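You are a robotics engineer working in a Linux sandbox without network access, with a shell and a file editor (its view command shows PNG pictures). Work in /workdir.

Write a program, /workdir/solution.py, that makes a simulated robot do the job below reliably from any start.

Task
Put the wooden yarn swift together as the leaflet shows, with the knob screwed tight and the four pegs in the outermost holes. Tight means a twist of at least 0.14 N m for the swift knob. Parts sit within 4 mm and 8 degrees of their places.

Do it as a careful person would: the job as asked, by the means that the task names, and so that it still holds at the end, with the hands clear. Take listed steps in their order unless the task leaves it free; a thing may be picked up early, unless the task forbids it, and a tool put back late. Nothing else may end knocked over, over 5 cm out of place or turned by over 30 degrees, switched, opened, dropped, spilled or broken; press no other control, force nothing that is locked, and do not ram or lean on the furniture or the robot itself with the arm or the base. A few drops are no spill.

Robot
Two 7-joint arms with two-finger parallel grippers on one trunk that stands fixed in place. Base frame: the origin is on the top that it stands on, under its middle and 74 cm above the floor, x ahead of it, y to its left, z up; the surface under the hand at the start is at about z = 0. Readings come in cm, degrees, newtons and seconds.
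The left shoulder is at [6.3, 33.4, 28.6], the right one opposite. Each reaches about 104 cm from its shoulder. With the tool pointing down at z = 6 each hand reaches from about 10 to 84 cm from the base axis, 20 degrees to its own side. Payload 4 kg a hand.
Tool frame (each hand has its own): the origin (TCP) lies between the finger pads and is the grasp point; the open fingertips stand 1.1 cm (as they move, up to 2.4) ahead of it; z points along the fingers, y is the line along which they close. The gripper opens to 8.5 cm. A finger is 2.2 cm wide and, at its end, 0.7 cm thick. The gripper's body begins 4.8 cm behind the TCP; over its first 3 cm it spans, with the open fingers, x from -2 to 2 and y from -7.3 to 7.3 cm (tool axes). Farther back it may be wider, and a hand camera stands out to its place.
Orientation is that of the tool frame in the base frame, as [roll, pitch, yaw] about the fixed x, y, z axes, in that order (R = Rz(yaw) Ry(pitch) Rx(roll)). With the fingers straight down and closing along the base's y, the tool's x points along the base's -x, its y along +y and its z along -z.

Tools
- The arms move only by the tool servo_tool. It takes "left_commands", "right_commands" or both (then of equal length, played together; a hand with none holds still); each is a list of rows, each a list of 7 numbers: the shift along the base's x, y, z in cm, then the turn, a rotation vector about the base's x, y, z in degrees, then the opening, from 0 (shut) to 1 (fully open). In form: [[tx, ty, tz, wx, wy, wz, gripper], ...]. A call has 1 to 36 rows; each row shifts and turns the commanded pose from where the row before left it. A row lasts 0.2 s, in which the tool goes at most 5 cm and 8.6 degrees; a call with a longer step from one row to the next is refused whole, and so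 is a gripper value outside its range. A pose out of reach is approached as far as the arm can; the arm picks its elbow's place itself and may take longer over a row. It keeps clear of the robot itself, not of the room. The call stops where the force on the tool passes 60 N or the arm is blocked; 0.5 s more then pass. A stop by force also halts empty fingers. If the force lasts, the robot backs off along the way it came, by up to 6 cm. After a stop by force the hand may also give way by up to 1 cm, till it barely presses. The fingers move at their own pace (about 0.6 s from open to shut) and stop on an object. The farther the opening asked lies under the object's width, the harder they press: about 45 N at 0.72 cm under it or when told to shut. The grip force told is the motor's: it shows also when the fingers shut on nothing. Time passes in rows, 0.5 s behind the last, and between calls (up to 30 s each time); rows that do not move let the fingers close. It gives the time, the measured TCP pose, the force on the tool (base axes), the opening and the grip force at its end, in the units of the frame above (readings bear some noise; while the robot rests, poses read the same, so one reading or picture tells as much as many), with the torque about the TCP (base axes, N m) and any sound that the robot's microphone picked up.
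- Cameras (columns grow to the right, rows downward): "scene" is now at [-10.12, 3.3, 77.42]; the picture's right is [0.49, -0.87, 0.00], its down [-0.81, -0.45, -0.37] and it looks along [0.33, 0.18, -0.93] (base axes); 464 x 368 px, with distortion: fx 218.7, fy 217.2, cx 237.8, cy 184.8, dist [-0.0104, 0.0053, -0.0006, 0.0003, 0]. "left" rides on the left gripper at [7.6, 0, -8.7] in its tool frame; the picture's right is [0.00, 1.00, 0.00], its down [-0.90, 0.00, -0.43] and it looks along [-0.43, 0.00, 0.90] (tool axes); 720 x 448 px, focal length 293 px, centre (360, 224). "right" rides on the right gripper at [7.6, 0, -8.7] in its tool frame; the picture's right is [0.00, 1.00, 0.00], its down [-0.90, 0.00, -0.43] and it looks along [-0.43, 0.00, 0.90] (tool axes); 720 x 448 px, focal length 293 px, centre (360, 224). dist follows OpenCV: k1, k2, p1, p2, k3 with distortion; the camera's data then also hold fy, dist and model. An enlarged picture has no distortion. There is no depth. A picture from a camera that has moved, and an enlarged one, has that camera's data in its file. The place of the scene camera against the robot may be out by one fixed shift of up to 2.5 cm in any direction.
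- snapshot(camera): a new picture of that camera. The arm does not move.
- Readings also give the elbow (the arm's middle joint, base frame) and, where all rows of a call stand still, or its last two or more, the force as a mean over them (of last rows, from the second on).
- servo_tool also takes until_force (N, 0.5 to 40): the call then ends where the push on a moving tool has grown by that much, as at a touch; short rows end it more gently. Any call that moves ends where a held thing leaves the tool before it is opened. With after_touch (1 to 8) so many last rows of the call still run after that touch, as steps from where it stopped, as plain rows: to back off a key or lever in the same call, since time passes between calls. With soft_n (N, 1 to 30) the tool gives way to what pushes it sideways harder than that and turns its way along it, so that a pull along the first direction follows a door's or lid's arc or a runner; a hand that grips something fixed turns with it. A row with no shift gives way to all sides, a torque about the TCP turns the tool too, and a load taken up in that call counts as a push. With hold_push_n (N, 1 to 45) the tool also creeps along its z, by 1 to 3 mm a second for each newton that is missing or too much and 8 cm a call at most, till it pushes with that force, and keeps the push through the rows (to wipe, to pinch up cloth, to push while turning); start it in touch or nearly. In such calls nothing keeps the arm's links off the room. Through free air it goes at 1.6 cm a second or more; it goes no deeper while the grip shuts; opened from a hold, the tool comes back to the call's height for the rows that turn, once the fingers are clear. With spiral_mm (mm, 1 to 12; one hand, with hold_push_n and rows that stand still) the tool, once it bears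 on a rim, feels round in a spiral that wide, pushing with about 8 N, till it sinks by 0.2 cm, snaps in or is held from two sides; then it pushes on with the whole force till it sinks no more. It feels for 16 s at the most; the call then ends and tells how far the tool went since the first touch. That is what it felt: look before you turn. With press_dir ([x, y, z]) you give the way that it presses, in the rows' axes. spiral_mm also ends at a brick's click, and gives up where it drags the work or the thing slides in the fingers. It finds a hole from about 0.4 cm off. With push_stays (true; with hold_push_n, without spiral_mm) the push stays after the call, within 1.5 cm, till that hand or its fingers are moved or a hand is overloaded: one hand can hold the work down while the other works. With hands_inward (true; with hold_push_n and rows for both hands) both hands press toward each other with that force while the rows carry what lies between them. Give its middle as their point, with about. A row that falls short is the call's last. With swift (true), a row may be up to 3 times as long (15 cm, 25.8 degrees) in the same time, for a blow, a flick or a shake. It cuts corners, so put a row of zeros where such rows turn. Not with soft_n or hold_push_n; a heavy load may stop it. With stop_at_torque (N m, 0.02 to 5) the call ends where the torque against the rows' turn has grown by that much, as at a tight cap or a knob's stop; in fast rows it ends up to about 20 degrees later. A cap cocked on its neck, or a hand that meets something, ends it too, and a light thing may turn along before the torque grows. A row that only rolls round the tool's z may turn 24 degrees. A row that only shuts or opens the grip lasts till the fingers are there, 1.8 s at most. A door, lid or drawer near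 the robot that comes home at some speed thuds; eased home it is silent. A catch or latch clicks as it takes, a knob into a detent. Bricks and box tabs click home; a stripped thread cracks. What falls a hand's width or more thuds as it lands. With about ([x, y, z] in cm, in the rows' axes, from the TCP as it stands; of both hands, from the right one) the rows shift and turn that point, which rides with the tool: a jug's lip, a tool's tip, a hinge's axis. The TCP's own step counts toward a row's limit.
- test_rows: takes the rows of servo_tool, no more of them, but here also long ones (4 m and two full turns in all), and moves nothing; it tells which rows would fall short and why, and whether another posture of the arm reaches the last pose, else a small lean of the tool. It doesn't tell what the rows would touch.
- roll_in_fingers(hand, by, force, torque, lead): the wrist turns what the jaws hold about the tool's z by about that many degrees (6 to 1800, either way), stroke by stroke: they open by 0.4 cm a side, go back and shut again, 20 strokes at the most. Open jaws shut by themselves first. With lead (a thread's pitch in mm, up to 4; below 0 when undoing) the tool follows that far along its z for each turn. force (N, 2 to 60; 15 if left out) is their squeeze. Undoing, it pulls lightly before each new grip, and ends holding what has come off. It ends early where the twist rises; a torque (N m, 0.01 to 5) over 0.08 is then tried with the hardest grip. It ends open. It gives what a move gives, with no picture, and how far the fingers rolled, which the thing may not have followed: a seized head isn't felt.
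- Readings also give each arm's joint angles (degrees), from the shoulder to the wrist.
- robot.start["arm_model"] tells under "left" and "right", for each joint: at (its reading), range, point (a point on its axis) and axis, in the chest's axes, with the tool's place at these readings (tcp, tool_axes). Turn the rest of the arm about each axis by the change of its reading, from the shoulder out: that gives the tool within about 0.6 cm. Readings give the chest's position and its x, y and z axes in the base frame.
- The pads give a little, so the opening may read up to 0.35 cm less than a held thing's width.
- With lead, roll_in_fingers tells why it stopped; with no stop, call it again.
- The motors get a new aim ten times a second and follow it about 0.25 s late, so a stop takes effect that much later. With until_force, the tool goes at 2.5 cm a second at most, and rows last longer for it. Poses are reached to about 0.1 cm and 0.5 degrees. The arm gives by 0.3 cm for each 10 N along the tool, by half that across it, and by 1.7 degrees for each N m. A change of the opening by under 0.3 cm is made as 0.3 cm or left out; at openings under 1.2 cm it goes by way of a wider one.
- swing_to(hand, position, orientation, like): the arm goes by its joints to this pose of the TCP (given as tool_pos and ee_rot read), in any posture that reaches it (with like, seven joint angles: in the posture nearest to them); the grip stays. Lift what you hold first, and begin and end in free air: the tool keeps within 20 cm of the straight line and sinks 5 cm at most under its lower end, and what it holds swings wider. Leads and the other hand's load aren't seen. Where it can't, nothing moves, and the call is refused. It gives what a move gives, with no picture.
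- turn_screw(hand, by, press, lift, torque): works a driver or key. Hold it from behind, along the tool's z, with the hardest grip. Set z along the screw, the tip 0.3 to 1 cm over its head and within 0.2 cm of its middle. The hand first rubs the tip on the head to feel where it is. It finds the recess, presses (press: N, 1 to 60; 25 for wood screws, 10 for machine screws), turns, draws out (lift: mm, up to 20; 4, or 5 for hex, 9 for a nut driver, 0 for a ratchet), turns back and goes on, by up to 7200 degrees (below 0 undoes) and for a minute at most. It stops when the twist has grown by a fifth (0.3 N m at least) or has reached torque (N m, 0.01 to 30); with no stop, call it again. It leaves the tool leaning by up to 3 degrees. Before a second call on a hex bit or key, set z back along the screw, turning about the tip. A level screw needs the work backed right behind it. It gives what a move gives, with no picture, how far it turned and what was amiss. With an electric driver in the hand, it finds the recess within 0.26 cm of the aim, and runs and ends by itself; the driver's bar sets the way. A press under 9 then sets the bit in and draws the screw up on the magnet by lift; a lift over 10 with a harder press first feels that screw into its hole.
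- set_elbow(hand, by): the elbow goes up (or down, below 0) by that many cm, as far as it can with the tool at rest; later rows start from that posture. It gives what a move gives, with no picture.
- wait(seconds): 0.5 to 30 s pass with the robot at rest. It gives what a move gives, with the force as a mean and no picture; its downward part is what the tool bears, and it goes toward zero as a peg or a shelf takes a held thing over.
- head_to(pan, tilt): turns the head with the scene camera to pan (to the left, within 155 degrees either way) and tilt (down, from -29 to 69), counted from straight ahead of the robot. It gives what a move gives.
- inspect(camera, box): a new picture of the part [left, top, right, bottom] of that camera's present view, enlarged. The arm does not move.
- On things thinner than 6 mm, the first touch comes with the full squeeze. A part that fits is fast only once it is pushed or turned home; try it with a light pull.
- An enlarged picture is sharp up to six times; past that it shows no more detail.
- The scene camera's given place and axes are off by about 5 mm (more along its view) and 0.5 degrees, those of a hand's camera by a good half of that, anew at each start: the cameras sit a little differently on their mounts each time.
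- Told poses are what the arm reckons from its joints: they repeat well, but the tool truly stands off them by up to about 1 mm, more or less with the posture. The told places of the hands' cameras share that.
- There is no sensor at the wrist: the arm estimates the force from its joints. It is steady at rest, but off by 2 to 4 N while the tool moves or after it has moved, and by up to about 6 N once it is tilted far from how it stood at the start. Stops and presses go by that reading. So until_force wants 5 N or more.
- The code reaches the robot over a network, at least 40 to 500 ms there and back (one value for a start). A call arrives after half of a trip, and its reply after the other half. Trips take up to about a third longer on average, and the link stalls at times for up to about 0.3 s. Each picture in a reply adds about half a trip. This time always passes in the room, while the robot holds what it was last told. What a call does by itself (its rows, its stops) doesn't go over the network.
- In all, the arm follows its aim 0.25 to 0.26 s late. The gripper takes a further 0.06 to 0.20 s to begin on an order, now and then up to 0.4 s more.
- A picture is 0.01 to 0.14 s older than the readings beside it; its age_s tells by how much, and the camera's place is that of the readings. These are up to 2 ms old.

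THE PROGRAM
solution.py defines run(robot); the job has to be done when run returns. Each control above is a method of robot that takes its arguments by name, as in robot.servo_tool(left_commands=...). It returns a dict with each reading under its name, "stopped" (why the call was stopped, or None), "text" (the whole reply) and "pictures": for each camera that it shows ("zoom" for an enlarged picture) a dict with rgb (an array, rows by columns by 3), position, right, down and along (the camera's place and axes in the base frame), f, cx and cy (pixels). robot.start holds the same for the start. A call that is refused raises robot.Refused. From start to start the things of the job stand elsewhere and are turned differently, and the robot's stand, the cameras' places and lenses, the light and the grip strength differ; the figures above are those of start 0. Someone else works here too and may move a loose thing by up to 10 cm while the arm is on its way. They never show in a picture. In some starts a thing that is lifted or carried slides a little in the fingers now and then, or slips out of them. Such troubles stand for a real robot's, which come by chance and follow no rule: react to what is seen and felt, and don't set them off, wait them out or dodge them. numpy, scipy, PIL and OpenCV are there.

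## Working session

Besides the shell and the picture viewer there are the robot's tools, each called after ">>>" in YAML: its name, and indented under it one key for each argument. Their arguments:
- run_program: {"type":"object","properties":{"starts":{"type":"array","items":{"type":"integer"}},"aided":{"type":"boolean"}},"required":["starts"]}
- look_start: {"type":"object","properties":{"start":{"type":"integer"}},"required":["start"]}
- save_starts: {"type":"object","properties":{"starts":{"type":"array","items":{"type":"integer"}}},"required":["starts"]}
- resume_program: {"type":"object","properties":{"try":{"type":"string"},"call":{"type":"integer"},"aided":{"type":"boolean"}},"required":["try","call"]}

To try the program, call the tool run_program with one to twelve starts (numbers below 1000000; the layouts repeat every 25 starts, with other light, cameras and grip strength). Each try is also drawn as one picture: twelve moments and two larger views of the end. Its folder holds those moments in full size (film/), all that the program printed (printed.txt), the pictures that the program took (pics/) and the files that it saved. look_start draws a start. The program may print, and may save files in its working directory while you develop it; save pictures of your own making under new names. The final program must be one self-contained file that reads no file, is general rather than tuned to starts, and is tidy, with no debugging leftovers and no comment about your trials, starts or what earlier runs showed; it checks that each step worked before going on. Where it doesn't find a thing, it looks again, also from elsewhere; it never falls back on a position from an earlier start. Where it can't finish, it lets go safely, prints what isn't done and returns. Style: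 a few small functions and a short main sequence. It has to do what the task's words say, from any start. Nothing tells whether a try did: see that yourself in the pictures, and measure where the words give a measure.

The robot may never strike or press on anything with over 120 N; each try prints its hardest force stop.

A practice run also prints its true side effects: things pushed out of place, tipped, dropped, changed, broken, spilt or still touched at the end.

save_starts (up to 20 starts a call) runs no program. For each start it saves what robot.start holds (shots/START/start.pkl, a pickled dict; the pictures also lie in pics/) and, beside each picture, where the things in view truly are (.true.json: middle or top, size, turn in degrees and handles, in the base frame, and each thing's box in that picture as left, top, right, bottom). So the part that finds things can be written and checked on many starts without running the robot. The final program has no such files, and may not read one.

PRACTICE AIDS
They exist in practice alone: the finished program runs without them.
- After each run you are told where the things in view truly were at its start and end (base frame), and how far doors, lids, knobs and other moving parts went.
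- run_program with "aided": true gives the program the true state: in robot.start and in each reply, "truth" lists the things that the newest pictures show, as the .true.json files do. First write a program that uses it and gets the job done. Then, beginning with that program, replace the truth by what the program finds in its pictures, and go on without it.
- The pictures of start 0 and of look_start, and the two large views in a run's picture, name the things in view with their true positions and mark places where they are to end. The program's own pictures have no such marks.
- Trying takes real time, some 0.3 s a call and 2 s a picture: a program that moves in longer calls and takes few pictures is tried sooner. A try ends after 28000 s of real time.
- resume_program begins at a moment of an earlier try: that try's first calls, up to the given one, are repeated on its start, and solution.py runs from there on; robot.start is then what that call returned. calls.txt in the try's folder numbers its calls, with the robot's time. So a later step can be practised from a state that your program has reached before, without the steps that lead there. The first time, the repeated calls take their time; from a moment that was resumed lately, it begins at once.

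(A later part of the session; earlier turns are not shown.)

>>> run_program:
  starts: [519,700,703,705,708,710,712,714,717,719,721,724]

```text
start 519: the program ran to its end; ended at 845 s after 436 calls; force stops 0; side effects: none; picture: runs/058_start519/film.png
truly, at the start (base frame, cm): swift foot middle [16.8, 17.9, 3.9], turned -92.0 degrees; cross foot middle [19.1, 43.5, 1.9], turned 0.0 degrees; swift arm middle [19.1, 50.5, 1.7], turned 0.0 degrees; swift arm middle [19.1, 57.1, 1.7], turned 0.0 degrees; wooden collar middle [5.1, -14.4, 3.2], turned -79.0 degrees; nylon washer middle [7.6, -22.1, 3.2], turned -79.0 degrees; yarn peg middle [17.4, -12.1, 5.6], turned -79.0 degrees; yarn peg middle [22.8, -11.1, 5.6], turned -79.0 degrees; yarn peg middle [18.9, -20.0, 5.6], turned -79.0 degrees; yarn peg middle [24.3, -19.0, 5.6], turned -79.0 degrees; swift knob middle [11.6, -13.7, 3.0], turned -79.0 degrees; yarn swift leaflet middle [53.6, 14.8, 13.3], turned -99.0 degrees; peg rack board middle [14.2, -16.8, 1.5], turned -79.0 degrees; yellow t-shirt middle [52.1, -42.2, -0.1], its own corners (two of the hem, then the upper outer ends) [[28.9, -25.9, 0.2], [28.9, -59.2, 0.2], [63.3, -60.4, -8.7], [63.6, -17.3, 0.3]], the middle of its top edge [72.4, -42.5, 0.2], 100% lying open
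truly, at the end (base frame, cm): swift foot middle [17.9, 15.1, 3.9], turned -93.0 degrees; cross foot middle [17.9, 15.1, 1.1], turned -3.0 degrees; swift arm middle [17.9, 15.1, 5.8], turned -94.0 degrees; swift arm middle [17.9, 15.1, 5.8], turned -4.0 degrees; yarn peg middle [-0.1, 16.3, 10.1], turned -86.0 degrees; yarn peg middle [16.7, -2.9, 10.1], turned -94.0 degrees; yarn peg middle [35.9, 14.0, 10.1], turned -94.0 degrees; yarn peg middle [19.1, 33.0, 10.1], turned 176.0 degrees; swift knob middle [17.9, 15.1, 7.7], turned -47.0 degrees; long parts board middle [19.1, 50.1, 0.4], turned -90.0 degrees; peg rack board middle [14.2, -16.8, 1.5], turned -79.0 degrees; yellow t-shirt middle [52.1, -42.2, -0.1], its own corners (two of the hem, then the upper outer ends) [[28.9, -25.9, 0.2], [28.9, -59.2, 0.2], [63.3, -60.4, -8.7], [63.6, -17.3, 0.3]], the middle of its top edge [72.4, -42.5, 0.2], 100% lying open
The swift is together.

start 700: the program ran to its end; ended at 795 s after 429 calls; force stops 0; side effects: none; picture: runs/058_start700/film.png
truly, at the start (base frame, cm): swift foot middle [15.5, 13.8, 3.9], turned -85.0 degrees; cross foot middle [19.3, 45.9, 1.9], turned -3.0 degrees; swift arm middle [19.7, 52.9, 1.7], turned -3.0 degrees; swift arm middle [20.1, 59.5, 1.7], turned -3.0 degrees; wooden collar middle [6.4, -12.1, 3.2], turned -91.0 degrees; nylon washer middle [7.2, -20.2, 3.2], turned -91.0 degrees; yarn peg middle [18.9, -12.4, 5.6], turned -91.0 degrees; yarn peg middle [24.4, -12.5, 5.6], turned -91.0 degrees; yarn peg middle [18.7, -20.4, 5.6], turned -91.0 degrees; yarn peg middle [24.2, -20.5, 5.6], turned -91.0 degrees; swift knob middle [12.9, -12.8, 3.0], turned -91.0 degrees; yarn swift leaflet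 middle [50.1, 13.5, 13.3], turned -83.0 degrees; long parts board middle [19.7, 52.5, 0.4], turned -93.0 degrees
truly, at the end (base frame, cm): swift foot middle [17.8, 15.4, 3.9], turned -92.0 degrees; cross foot middle [17.8, 15.5, 1.1], turned -3.0 degrees; swift arm middle [17.8, 15.5, 5.8], turned -92.0 degrees; swift arm middle [17.8, 15.5, 5.8], turned -2.0 degrees; yarn peg middle [35.7, 14.8, 10.1], turned -90.0 degrees; yarn peg middle [17.1, -2.5, 10.1], turned -110.0 degrees; yarn peg middle [18.5, 33.5, 10.1], turned 179.0 degrees; yarn peg middle [-0.2, 16.2, 10.1], turned -112.0 degrees; swift knob middle [17.8, 15.4, 7.7], turned -60.0 degrees; long parts board middle [19.7, 52.5, 0.4], turned -93.0 degrees; peg rack board middle [14.8, -16.3, 1.5], turned -91.0 degrees; yellow t-shirt middle [52.1, -42.2, -0.1], its own corners (two of the hem, then the upper outer ends) [[29.0, -25.8, 0.2], [29.0, -59.2, 0.2], [63.4, -60.4, -8.7], [63.6, -17.3, 0.3]], the middle of its top edge [72.4, -42.5, 0.2], 100% lying open
The swift is together.

start 703: the program ran to its end; ended at 855 s after 509 calls; force stops 0; side effects: none; picture: runs/058_start703/film.png
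truly, at the start (base frame, cm): swift foot middle [16.0, 13.0, 3.9], turned -92.0 degrees; cross foot middle [21.2, 45.7, 1.9], turned 11.0 degrees; swift arm middle [19.9, 52.6, 1.7], turned 11.0 degrees; swift arm middle [18.7, 59.1, 1.7], turned 11.0 degrees; wooden collar middle [6.3, -13.9, 3.2], turned -86.0 degrees; nylon washer middle [7.9, -21.8, 3.2], turned -86.0 degrees; yarn peg middle [18.8, -12.9, 5.6], turned -86.0 degrees; yarn peg middle [24.3, -12.5, 5.6], turned -86.0 degrees; yarn peg middle [19.4, -20.9, 5.6], turned -86.0 degrees; yarn peg middle [24.9, -20.5, 5.6], turned -86.0 degrees; swift knob middle [12.8, -13.9, 3.0], turned -86.0 degrees; yarn swift leaflet middle [52.6, 15.0, 13.3], turned -85.0 degrees; peg rack board middle [15.1, -17.2, 1.5], turned -86.0 degrees
truly, at the end (base frame, cm): swift foot middle [18.2, 15.3, 3.9], turned -90.0 degrees; cross foot middle [18.1, 15.3, 1.1], turned 0.0 degrees; swift arm middle [18.1, 15.3, 5.8], turned -92.0 degrees; swift arm middle [18.1, 15.3, 5.8], turned -2.0 degrees; yarn peg middle [36.1, 14.6, 10.1], turned -50.0 degrees; yarn peg middle [17.6, -2.6, 10.1], turned -109.0 degrees; yarn peg middle [18.7, 33.3, 10.1], turned -165.0 degrees; yarn peg middle [0.1, 16.0, 10.1], turned -107.0 degrees; swift knob middle [18.2, 15.3, 7.7], turned -51.0 degrees; long parts board middle [20.0, 52.2, 0.4], turned -79.0 degrees; peg rack board middle [15.0, -17.2, 1.5], turned -86.0 degrees; yellow t-shirt middle [52.1, -42.2, -0.1], its own corners (two of the hem, then the upper outer ends) [[28.9, -25.9, 0.2], [28.9, -59.2, 0.2], [63.3, -60.4, -8.7], [63.6, -17.3, 0.3]], the middle of its top edge [72.4, -42.5, 0.2], 100% lying open
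lower arm: left hand: the lower arm slipped out
upper arm: left hand: the upper arm slipped out
The swift is together.

start 705: the program ran to its end; ended at 743 s after 426 calls; force stops 0; side effects: none; picture: runs/058_start705/film.png
truly, at the start (base frame, cm): swift foot middle [16.9, 14.0, 3.9], turned -73.0 degrees; cross foot middle [19.3, 46.1, 1.9], turned -3.0 degrees; swift arm middle [19.8, 53.1, 1.7], turned -3.0 degrees; swift arm middle [20.1, 59.6, 1.7], turned -3.0 degrees; wooden collar middle [5.8, -13.1, 3.2], turned -82.0 degrees; nylon washer middle [7.9, -20.8, 3.2], turned -82.0 degrees; yarn peg middle [18.1, -11.2, 5.6], turned -82.0 degrees; yarn peg middle [23.6, -10.4, 5.6], turned -82.0 degrees; yarn peg middle [19.3, -19.2, 5.6], turned -82.0 degrees; yarn peg middle [24.7, -18.4, 5.6], turned -82.0 degrees; swift knob middle [12.3, -12.6, 3.0], turned -82.0 degrees; yarn swift leaflet middle [50.1, 17.7, 13.3], turned -88.0 degrees; long parts board middle [19.7, 52.7, 0.4], turned -93.0 degrees; peg rack board middle [14.8, -15.8, 1.5], turned -82.0 degrees
truly, at the end (base frame, cm): swift foot middle [17.8, 15.4, 3.9], turned -91.0 degrees; cross foot middle [17.8, 15.4, 1.1], turned -2.0 degrees; swift arm middle [17.8, 15.4, 5.8], turned -92.0 degrees; swift arm middle [17.8, 15.4, 5.8], turned -2.0 degrees; yarn peg middle [18.5, 33.4, 10.1], turned -166.0 degrees; yarn peg middle [17.1, -2.5, 10.1], turned -102.0 degrees; yarn peg middle [35.9, 14.7, 10.1], turned -104.0 degrees; yarn peg middle [-0.1, 16.1, 10.1], turned -101.0 degrees; swift knob middle [17.8, 15.4, 7.7], turned -48.0 degrees; long parts board middle [19.7, 52.7, 0.4], turned -93.0 degrees; peg rack board middle [14.7, -15.8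, 1.5], turned -82.0 degrees; yellow t-shirt middle [52.1, -42.2, -0.1], its own corners (two of the hem, then the upper outer ends) [[29.0, -25.8, 0.2], [29.0, -59.2, 0.2], [63.4, -60.4, -8.7], [63.6, -17.3, 0.3]], the middle of its top edge [72.4, -42.5, 0.2], 100% lying open
The swift is together.

start 708: the program ran to its end; ended at 806 s after 430 calls; force stops 0; side effects: none; picture: runs/058_start708/film.png
truly, at the start (base frame, cm): swift foot middle [16.4, 13.1, 3.9], turned -94.0 degrees; cross foot middle [19.9, 46.3, 1.9], turned 1.0 degrees; swift arm middle [19.7, 53.3, 1.7], turned 1.0 degrees; swift arm middle [19.6, 59.9, 1.7], turned 1.0 degrees; wooden collar middle [6.1, -14.6, 3.2], turned -80.0 degrees; nylon washer middle [8.5, -22.3, 3.2], turned -80.0 degrees; yarn peg middle [18.4, -12.4, 5.6], turned -80.0 degrees; yarn peg middle [23.8, -11.5, 5.6], turned -80.0 degrees; yarn peg middle [19.8, -20.3, 5.6], turned -80.0 degrees; yarn peg middle [25.2, -19.3, 5.6], turned -80.0 degrees; swift knob middle [12.6, -13.9, 3.0], turned -80.0 degrees; yarn swift leaflet middle [51.4, 18.9, 13.3], turned -81.0 degrees; peg rack board middle [15.2, -17.0, 1.5], turned -80.0 degrees; yellow t-shirt middle [52.1, -42.2, -0.1], its own corners (two of the hem, then the upper outer ends) [[28.9, -25.9, 0.2], [28.9, -59.2, 0.2], [63.3, -60.4, -8.7], [63.6, -17.3, 0.3]], the middle of its top edge [72.4, -42.5, 0.2], 100% lying open
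truly, at the end (base frame, cm): swift foot middle [17.7, 15.2, 3.9], turned -93.0 degrees; cross foot middle [17.6, 15.2, 1.1], turned -3.0 degrees; swift arm middle [17.7, 15.3, 5.8], turned -94.0 degrees; swift arm middle [17.6, 15.3, 5.8], turned -4.0 degrees; yarn peg middle [35.5, 14.0, 10.1], turned -79.0 degrees; yarn peg middle [16.4, -2.6, 10.1], turned -95.0 degrees; yarn peg middle [18.9, 33.2, 10.1], turned -168.0 degrees; yarn peg middle [-0.3, 16.6, 10.1], turned -109.0 degrees; swift knob middle [17.7, 15.2, 7.7], turned -57.0 degrees; long parts board middle [19.8, 52.9, 0.4], turned -89.0 degrees; peg rack board middle [15.2, -17.0, 1.5], turned -80.0 degrees; yellow t-shirt middle [52.1, -42.2, -0.1], its own corners (two of the hem, then the upper outer ends) [[28.9, -25.9, 0.2], [28.9, -59.2, 0.2], [63.3, -60.4, -8.7], [63.6, -17.3, 0.3]], the middle of its top edge [72.4, -42.5, 0.2], 100% lying open
The swift is together.

start 710: the program ran to its end; ended at 803 s after 433 calls; force stops 0; side effects: none; picture: runs/058_start710/film.png
truly, at the start (base frame, cm): swift foot middle [15.4, 16.2, 3.9], turned -86.0 degrees; cross foot middle [18.7, 43.9, 1.9], turned 1.0 degrees; swift arm middle [18.6, 50.9, 1.7], turned 1.0 degrees; swift arm middle [18.6, 57.5, 1.7], turned 1.0 degrees; wooden collar middle [7.5, -10.9, 3.2], turned -91.0 degrees; nylon washer middle [8.3, -18.9, 3.2], turned -91.0 degrees; yarn peg middle [20.0, -11.1, 5.6], turned -91.0 degrees; yarn peg middle [25.5, -11.2, 5.6], turned -91.0 degrees; yarn peg middle [19.8, -19.1, 5.6], turned -91.0 degrees; yarn peg middle [25.3, -19.2, 5.6], turned -91.0 degrees; swift knob middle [14.0, -11.5, 3.0], turned -91.0 degrees; yarn swift leaflet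 middle [48.6, 16.8, 13.3], turned -85.0 degrees; peg rack board middle [15.9, -15.0, 1.5], turned -91.0 degrees
truly, at the end (base frame, cm): swift foot middle [17.4, 15.5, 3.9], turned -95.0 degrees; cross foot middle [17.4, 15.5, 1.1], turned -5.0 degrees; swift arm middle [17.4, 15.5, 5.8], turned -95.0 degrees; swift arm middle [17.4, 15.5, 5.8], turned -5.0 degrees; yarn peg middle [35.3, 14.0, 10.1], turned -107.0 degrees; yarn peg middle [15.8, -2.4, 10.1], turned -110.0 degrees; yarn peg middle [18.9, 33.4, 10.1], turned -179.0 degrees; yarn peg middle [-0.5, 17.1, 10.1], turned -109.0 degrees; swift knob middle [17.4, 15.5, 7.7], turned -64.0 degrees; long parts board middle [18.7, 50.5, 0.4], turned -89.0 degrees; peg rack board middle [15.7, -15.0, 1.5], turned -91.0 degrees; yellow t-shirt middle [52.1, -42.2, -0.1], its own corners (two of the hem, then the upper outer ends) [[29.0, -25.8, 0.2], [29.0, -59.2, 0.2], [63.4, -60.4, -8.7], [63.6, -17.3, 0.3]], the middle of its top edge [72.4, -42.5, 0.2], 100% lying open
The swift is together.

start 712: the program ran to its end; ended at 734 s after 401 calls; force stops 0; side effects: none; picture: runs/058_start712/film.png
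truly, at the start (base frame, cm): swift foot middle [16.3, 14.7, 3.9], turned -92.0 degrees; cross foot middle [19.2, 44.0, 1.9], turned 2.0 degrees; swift arm middle [18.9, 51.0, 1.7], turned 2.0 degrees; swift arm middle [18.7, 57.6, 1.7], turned 2.0 degrees; wooden collar middle [10.3, -8.3, 3.2], turned -103.0 degrees; nylon washer middle [9.5, -16.3, 3.2], turned -103.0 degrees; yarn peg middle [22.5, -11.1, 5.6], turned -103.0 degrees; yarn peg middle [27.8, -12.3, 5.6], turned -103.0 degrees; yarn peg middle [20.7, -18.9, 5.6], turned -103.0 degrees; yarn peg middle [26.0, -20.1, 5.6], turned -103.0 degrees; swift knob middle [16.5, -10.2, 3.0], turned -103.0 degrees; yarn swift leaflet middle [52.7, 13.7, 13.3], turned -77.0 degrees; peg rack board middle [17.7, -14.1, 1.5], turned -103.0 degrees; yellow t-shirt middle [52.1, -42.2, -0.1], its own corners (two of the hem, then the upper outer ends) [[28.9, -25.9, 0.2], [28.9, -59.2, 0.2], [63.3, -60.4, -8.7], [63.6, -17.3, 0.3]], the middle of its top edge [72.4, -42.5, 0.2], 100% lying open
truly, at the end (base frame, cm): swift foot middle [17.5, 15.4, 3.9], turned -95.0 degrees; cross foot middle [17.5, 15.4, 1.1], turned -5.0 degrees; swift arm middle [17.5, 15.4, 5.8], turned -98.0 degrees; swift arm middle [17.5, 15.5, 5.8], turned -8.0 degrees; yarn peg middle [35.4, 13.1, 10.1], turned -86.0 degrees; yarn peg middle [15.1, -2.4, 10.1], turned -112.0 degrees; yarn peg middle [20.0, 33.3, 10.1], turned -157.0 degrees; yarn peg middle [-0.3, 17.8, 10.1], turned -142.0 degrees; swift knob middle [17.5, 15.4, 7.7], turned -102.0 degrees; long parts board middle [19.0, 50.6, 0.4], turned -88.0 degrees; peg rack board middle [17.6, -14.1, 1.5], turned -103.0 degrees; yellow t-shirt middle [52.1, -42.2, -0.1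], its own corners (two of the hem, then the upper outer ends) [[28.9, -25.9, 0.2], [28.9, -59.2, 0.2], [63.3, -60.4, -8.7], [63.6, -17.3, 0.3]], the middle of its top edge [72.4, -42.5, 0.2], 100% lying open
The swift is together.

start 714: the program ran to its end; ended at 825 s after 439 calls; force stops 0; side effects: none; picture: runs/058_start714/film.png
truly, at the start (base frame, cm): 
truly, at the end (base frame, cm): swift foot middle [17.8, 15.6, 3.9], turned -93.0 degrees; cross foot middle [17.8, 15.6, 1.1], turned -3.0 degrees; swift arm middle [17.7, 15.6, 5.8], turned -93.0 degrees; swift arm middle [17.7, 15.6, 5.8], turned -3.0 degrees; yarn peg middle [16.8, -2.4, 10.1], turned -122.0 degrees; yarn peg middle [35.7, 14.7, 10.1], turned -108.0 degrees; yarn peg middle [18.6, 33.5, 10.1], turned -168.0 degrees; yarn peg middle [-0.3, 16.4, 10.1], turned -94.0 degrees; swift knob middle [17.8, 15.6, 7.7], turned -52.0 degrees; long parts board middle [19.1, 50.9, 0.4], turned -83.0 degrees; peg rack board middle [17.8, -14.0, 1.5], turned -84.0 degrees; yellow t-shirt middle [52.1, -42.2, -0.1], its own corners (two of the hem, then the upper outer ends) [[28.9, -25.9, 0.2], [28.9, -59.2, 0.2], [63.3, -60.4, -8.7], [63.6, -17.3, 0.3]], the middle of its top edge [72.4, -42.5, 0.2], 100% lying open
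upper arm: left hand: the upper arm slipped out
The swift is together.

start 717: the program ran to its end; ended at 742 s after 424 calls; force stops 0; side effects: none; picture: runs/058_start717/film.png
truly, at the start (base frame, cm): swift foot middle [15.8, 18.2, 3.9], turned -95.0 degrees; cross foot middle [19.2, 45.6, 1.9], turned 8.0 degrees; swift arm middle [18.1, 52.6, 1.7], turned 8.0 degrees; swift arm middle [17.2, 59.1, 1.7], turned 8.0 degrees; wooden collar middle [9.6, -12.7, 3.2], turned -92.0 degrees; nylon washer middle [10.4, -20.7, 3.2], turned -92.0 degrees; yarn peg middle [22.1, -13.0, 5.6], turned -92.0 degrees; yarn peg middle [27.6, -13.2, 5.6], turned -92.0 degrees; yarn peg middle [21.8, -21.0, 5.6], turned -92.0 degrees; yarn peg middle [27.3, -21.2, 5.6], turned -92.0 degrees; swift knob middle [16.1, -13.3, 3.0], turned -92.0 degrees; yarn swift leaflet middle [48.4, 16.1, 13.3], turned -92.0 degrees; peg rack board middle [18.0, -16.9, 1.5], turned -92.0 degrees
truly, at the end (base frame, cm): swift foot middle [17.4, 15.4, 3.9], turned -95.0 degrees; cross foot middle [17.4, 15.5, 1.1], turned -5.0 degrees; swift arm middle [17.4, 15.5, 5.8], turned -94.0 degrees; swift arm middle [17.4, 15.5, 5.8], turned -4.0 degrees; yarn peg middle [35.3, 14.1, 10.1], turned -121.0 degrees; yarn peg middle [16.0, -2.5, 10.1], turned -107.0 degrees; yarn peg middle [18.7, 33.5, 10.1], turned 178.0 degrees; yarn peg middle [-0.6, 16.9, 10.1], turned -116.0 degrees; swift knob middle [17.4, 15.4, 7.7], turned -62.0 degrees; long parts board middle [18.2, 52.2, 0.4], turned -82.0 degrees; peg rack board middle [18.0, -16.9, 1.5], turned -92.0 degrees; yellow t-shirt middle [52.1, -42.2, -0.1], its own corners (two of the hem, then the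 upper outer ends) [[28.9, -25.9, 0.2], [28.9, -59.2, 0.2], [63.3, -60.4, -8.7], [63.6, -17.3, 0.3]], the middle of its top edge [72.4, -42.5, 0.2], 100% lying open
The swift is together.

start 719: the program ran to its end; ended at 903 s after 469 calls; force stops 0; side effects: none; picture: runs/058_start719/film.png
truly, at the start (base frame, cm): swift foot middle [16.8, 17.9, 3.9], turned -92.0 degrees; cross foot middle [19.1, 43.5, 1.9], turned 0.0 degrees; swift arm middle [19.1, 50.5, 1.7], turned 0.0 degrees; swift arm middle [19.1, 57.1, 1.7], turned 0.0 degrees; wooden collar middle [5.1, -14.4, 3.2], turned -79.0 degrees; nylon washer middle [7.6, -22.1, 3.2], turned -79.0 degrees; yarn peg middle [17.4, -12.1, 5.6], turned -79.0 degrees; yarn peg middle [22.8, -11.1, 5.6], turned -79.0 degrees; yarn peg middle [18.9, -20.0, 5.6], turned -79.0 degrees; yarn peg middle [24.3, -19.0, 5.6], turned -79.0 degrees; swift knob middle [11.6, -13.7, 3.0], turned -79.0 degrees; yarn swift leaflet middle [53.6, 14.8, 13.3], turned -99.0 degrees; peg rack board middle [14.2, -16.8, 1.5], turned -79.0 degrees
truly, at the end (base frame, cm): swift foot middle [17.9, 15.2, 3.9], turned -92.0 degrees; cross foot middle [17.9, 15.2, 1.1], turned -3.0 degrees; swift arm middle [17.9, 15.2, 5.8], turned -93.0 degrees; swift arm middle [17.9, 15.2, 5.8], turned -3.0 degrees; yarn peg middle [18.8, 33.2, 10.1], turned -166.0 degrees; yarn peg middle [16.9, -2.7, 10.1], turned -99.0 degrees; yarn peg middle [35.8, 14.3, 10.1], turned -95.0 degrees; yarn peg middle [-0.1, 16.2, 10.1], turned -115.0 degrees; swift knob middle [17.9, 15.2, 7.7], turned -46.0 degrees; long parts board middle [19.1, 50.0, 0.4], turned -90.0 degrees; peg rack board middle [14.2, -16.8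, 1.5], turned -79.0 degrees; yellow t-shirt middle [52.1, -42.2, -0.1], its own corners (two of the hem, then the upper outer ends) [[28.9, -25.9, 0.2], [28.9, -59.2, 0.2], [63.3, -60.4, -8.7], [63.6, -17.3, 0.3]], the middle of its top edge [72.4, -42.5, 0.2], 100% lying open
cross foot: the fingers met something beside the cross foot
The swift is together.

start 721: the program ran to its end; ended at 767 s after 425 calls; force stops 0; side effects: none; picture: runs/058_start721/film.png
truly, at the start (base frame, cm): swift foot middle [16.8, 14.7, 3.9], turned -80.0 degrees; cross foot middle [18.5, 44.3, 1.9], turned -2.0 degrees; swift arm middle [18.7, 51.3, 1.7], turned -2.0 degrees; swift arm middle [18.9, 57.9, 1.7], turned -2.0 degrees; wooden collar middle [9.7, -11.2, 3.2], turned -92.0 degrees; nylon washer middle [10.5, -19.3, 3.2], turned -92.0 degrees; yarn peg middle [22.2, -11.6, 5.6], turned -92.0 degrees; yarn peg middle [27.7, -11.8, 5.6], turned -92.0 degrees; yarn peg middle [21.9, -19.6, 5.6], turned -92.0 degrees; yarn peg middle [27.4, -19.8, 5.6], turned -92.0 degrees; swift knob middle [16.2, -11.9, 3.0], turned -92.0 degrees; yarn swift leaflet middle [51.4, 13.5, 13.3], turned -90.0 degrees; peg rack board middle [18.1, -15.5, 1.5], turned -92.0 degrees
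truly, at the end (base frame, cm): swift foot middle [17.5, 15.4, 3.9], turned -93.0 degrees; cross foot middle [17.5, 15.4, 1.1], turned -3.0 degrees; swift arm middle [17.5, 15.4, 5.8], turned -93.0 degrees; swift arm middle [17.5, 15.4, 5.8], turned -3.0 degrees; yarn peg middle [16.6, -2.6, 10.1], turned -106.0 degrees; yarn peg middle [18.4, 33.4, 10.1], turned 162.0 degrees; yarn peg middle [35.5, 14.6, 10.1], turned -107.0 degrees; yarn peg middle [-0.4, 16.2, 10.1], turned -107.0 degrees; swift knob middle [17.5, 15.4, 7.7], turned -63.0 degrees; long parts board middle [18.7, 50.9, 0.4], turned -92.0 degrees; peg rack board middle [17.8, -15.3, 1.5], turned -91.0 degrees; yellow t-shirt middle [52.1, -42.2, -0.1], its own corners (two of the hem, then the upper outer ends) [[29.0, -25.8, 0.2], [29.0, -59.2, 0.2], [63.4, -60.4, -8.7], [63.6, -17.3, 0.3]], the middle of its top edge [72.4, -42.5, 0.2], 100% lying open
The swift is together.

start 724: the program ran to its end; ended at 830 s after 425 calls; force stops 0; side effects: none; picture: runs/058_start724/film.png
truly, at the start (base frame, cm): swift foot middle [16.8, 14.2, 3.9], turned -97.0 degrees; cross foot middle [18.6, 43.5, 1.9], turned 4.0 degrees; swift arm middle [18.1, 50.5, 1.7], turned 4.0 degrees; swift arm middle [17.7, 57.1, 1.7], turned 4.0 degrees; wooden collar middle [8.4, -11.6, 3.2], turned -92.0 degrees; nylon washer middle [9.1, -19.7, 3.2], turned -92.0 degrees; yarn peg middle [20.9, -12.1, 5.6], turned -92.0 degrees; yarn peg middle [26.4, -12.3, 5.6], turned -92.0 degrees; yarn peg middle [20.6, -20.1, 5.6], turned -92.0 degrees; yarn peg middle [26.1, -20.3, 5.6], turned -92.0 degrees; swift knob middle [14.9, -12.4, 3.0], turned -92.0 degrees; yarn swift leaflet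 middle [48.8, 14.9, 13.3], turned -86.0 degrees; long parts board middle [18.1, 50.1, 0.4], turned -86.0 degrees; peg rack board middle [16.8, -15.9, 1.5], turned -92.0 degrees
truly, at the end (base frame, cm): swift foot middle [17.7, 15.6, 3.9], turned -94.0 degrees; cross foot middle [17.6, 15.6, 1.1], turned -5.0 degrees; swift arm middle [17.6, 15.6, 5.8], turned -97.0 degrees; swift arm middle [17.6, 15.6, 5.8], turned -6.0 degrees; yarn peg middle [15.3, -2.3, 10.1], turned -113.0 degrees; yarn peg middle [35.5, 13.5, 10.1], turned -109.0 degrees; yarn peg middle [19.9, 33.4, 10.1], turned 158.0 degrees; yarn peg middle [-0.3, 17.6, 10.1], turned -111.0 degrees; swift knob middle [17.7, 15.6, 7.7], turned -64.0 degrees; long parts board middle [18.1, 50.1, 0.4], turned -86.0 degrees; peg rack board middle [16.8, -16.0, 1.5], turned -92.0 degrees; yellow t-shirt middle [52.1, -42.2, -0.1], its own corners (two of the hem, then the upper outer ends) [[28.9, -25.9, 0.2], [28.9, -59.2, 0.2], [63.3, -60.4, -8.7], [63.6, -17.3, 0.3]], the middle of its top edge [72.4, -42.5, 0.2], 100% lying open
The swift is together.
```

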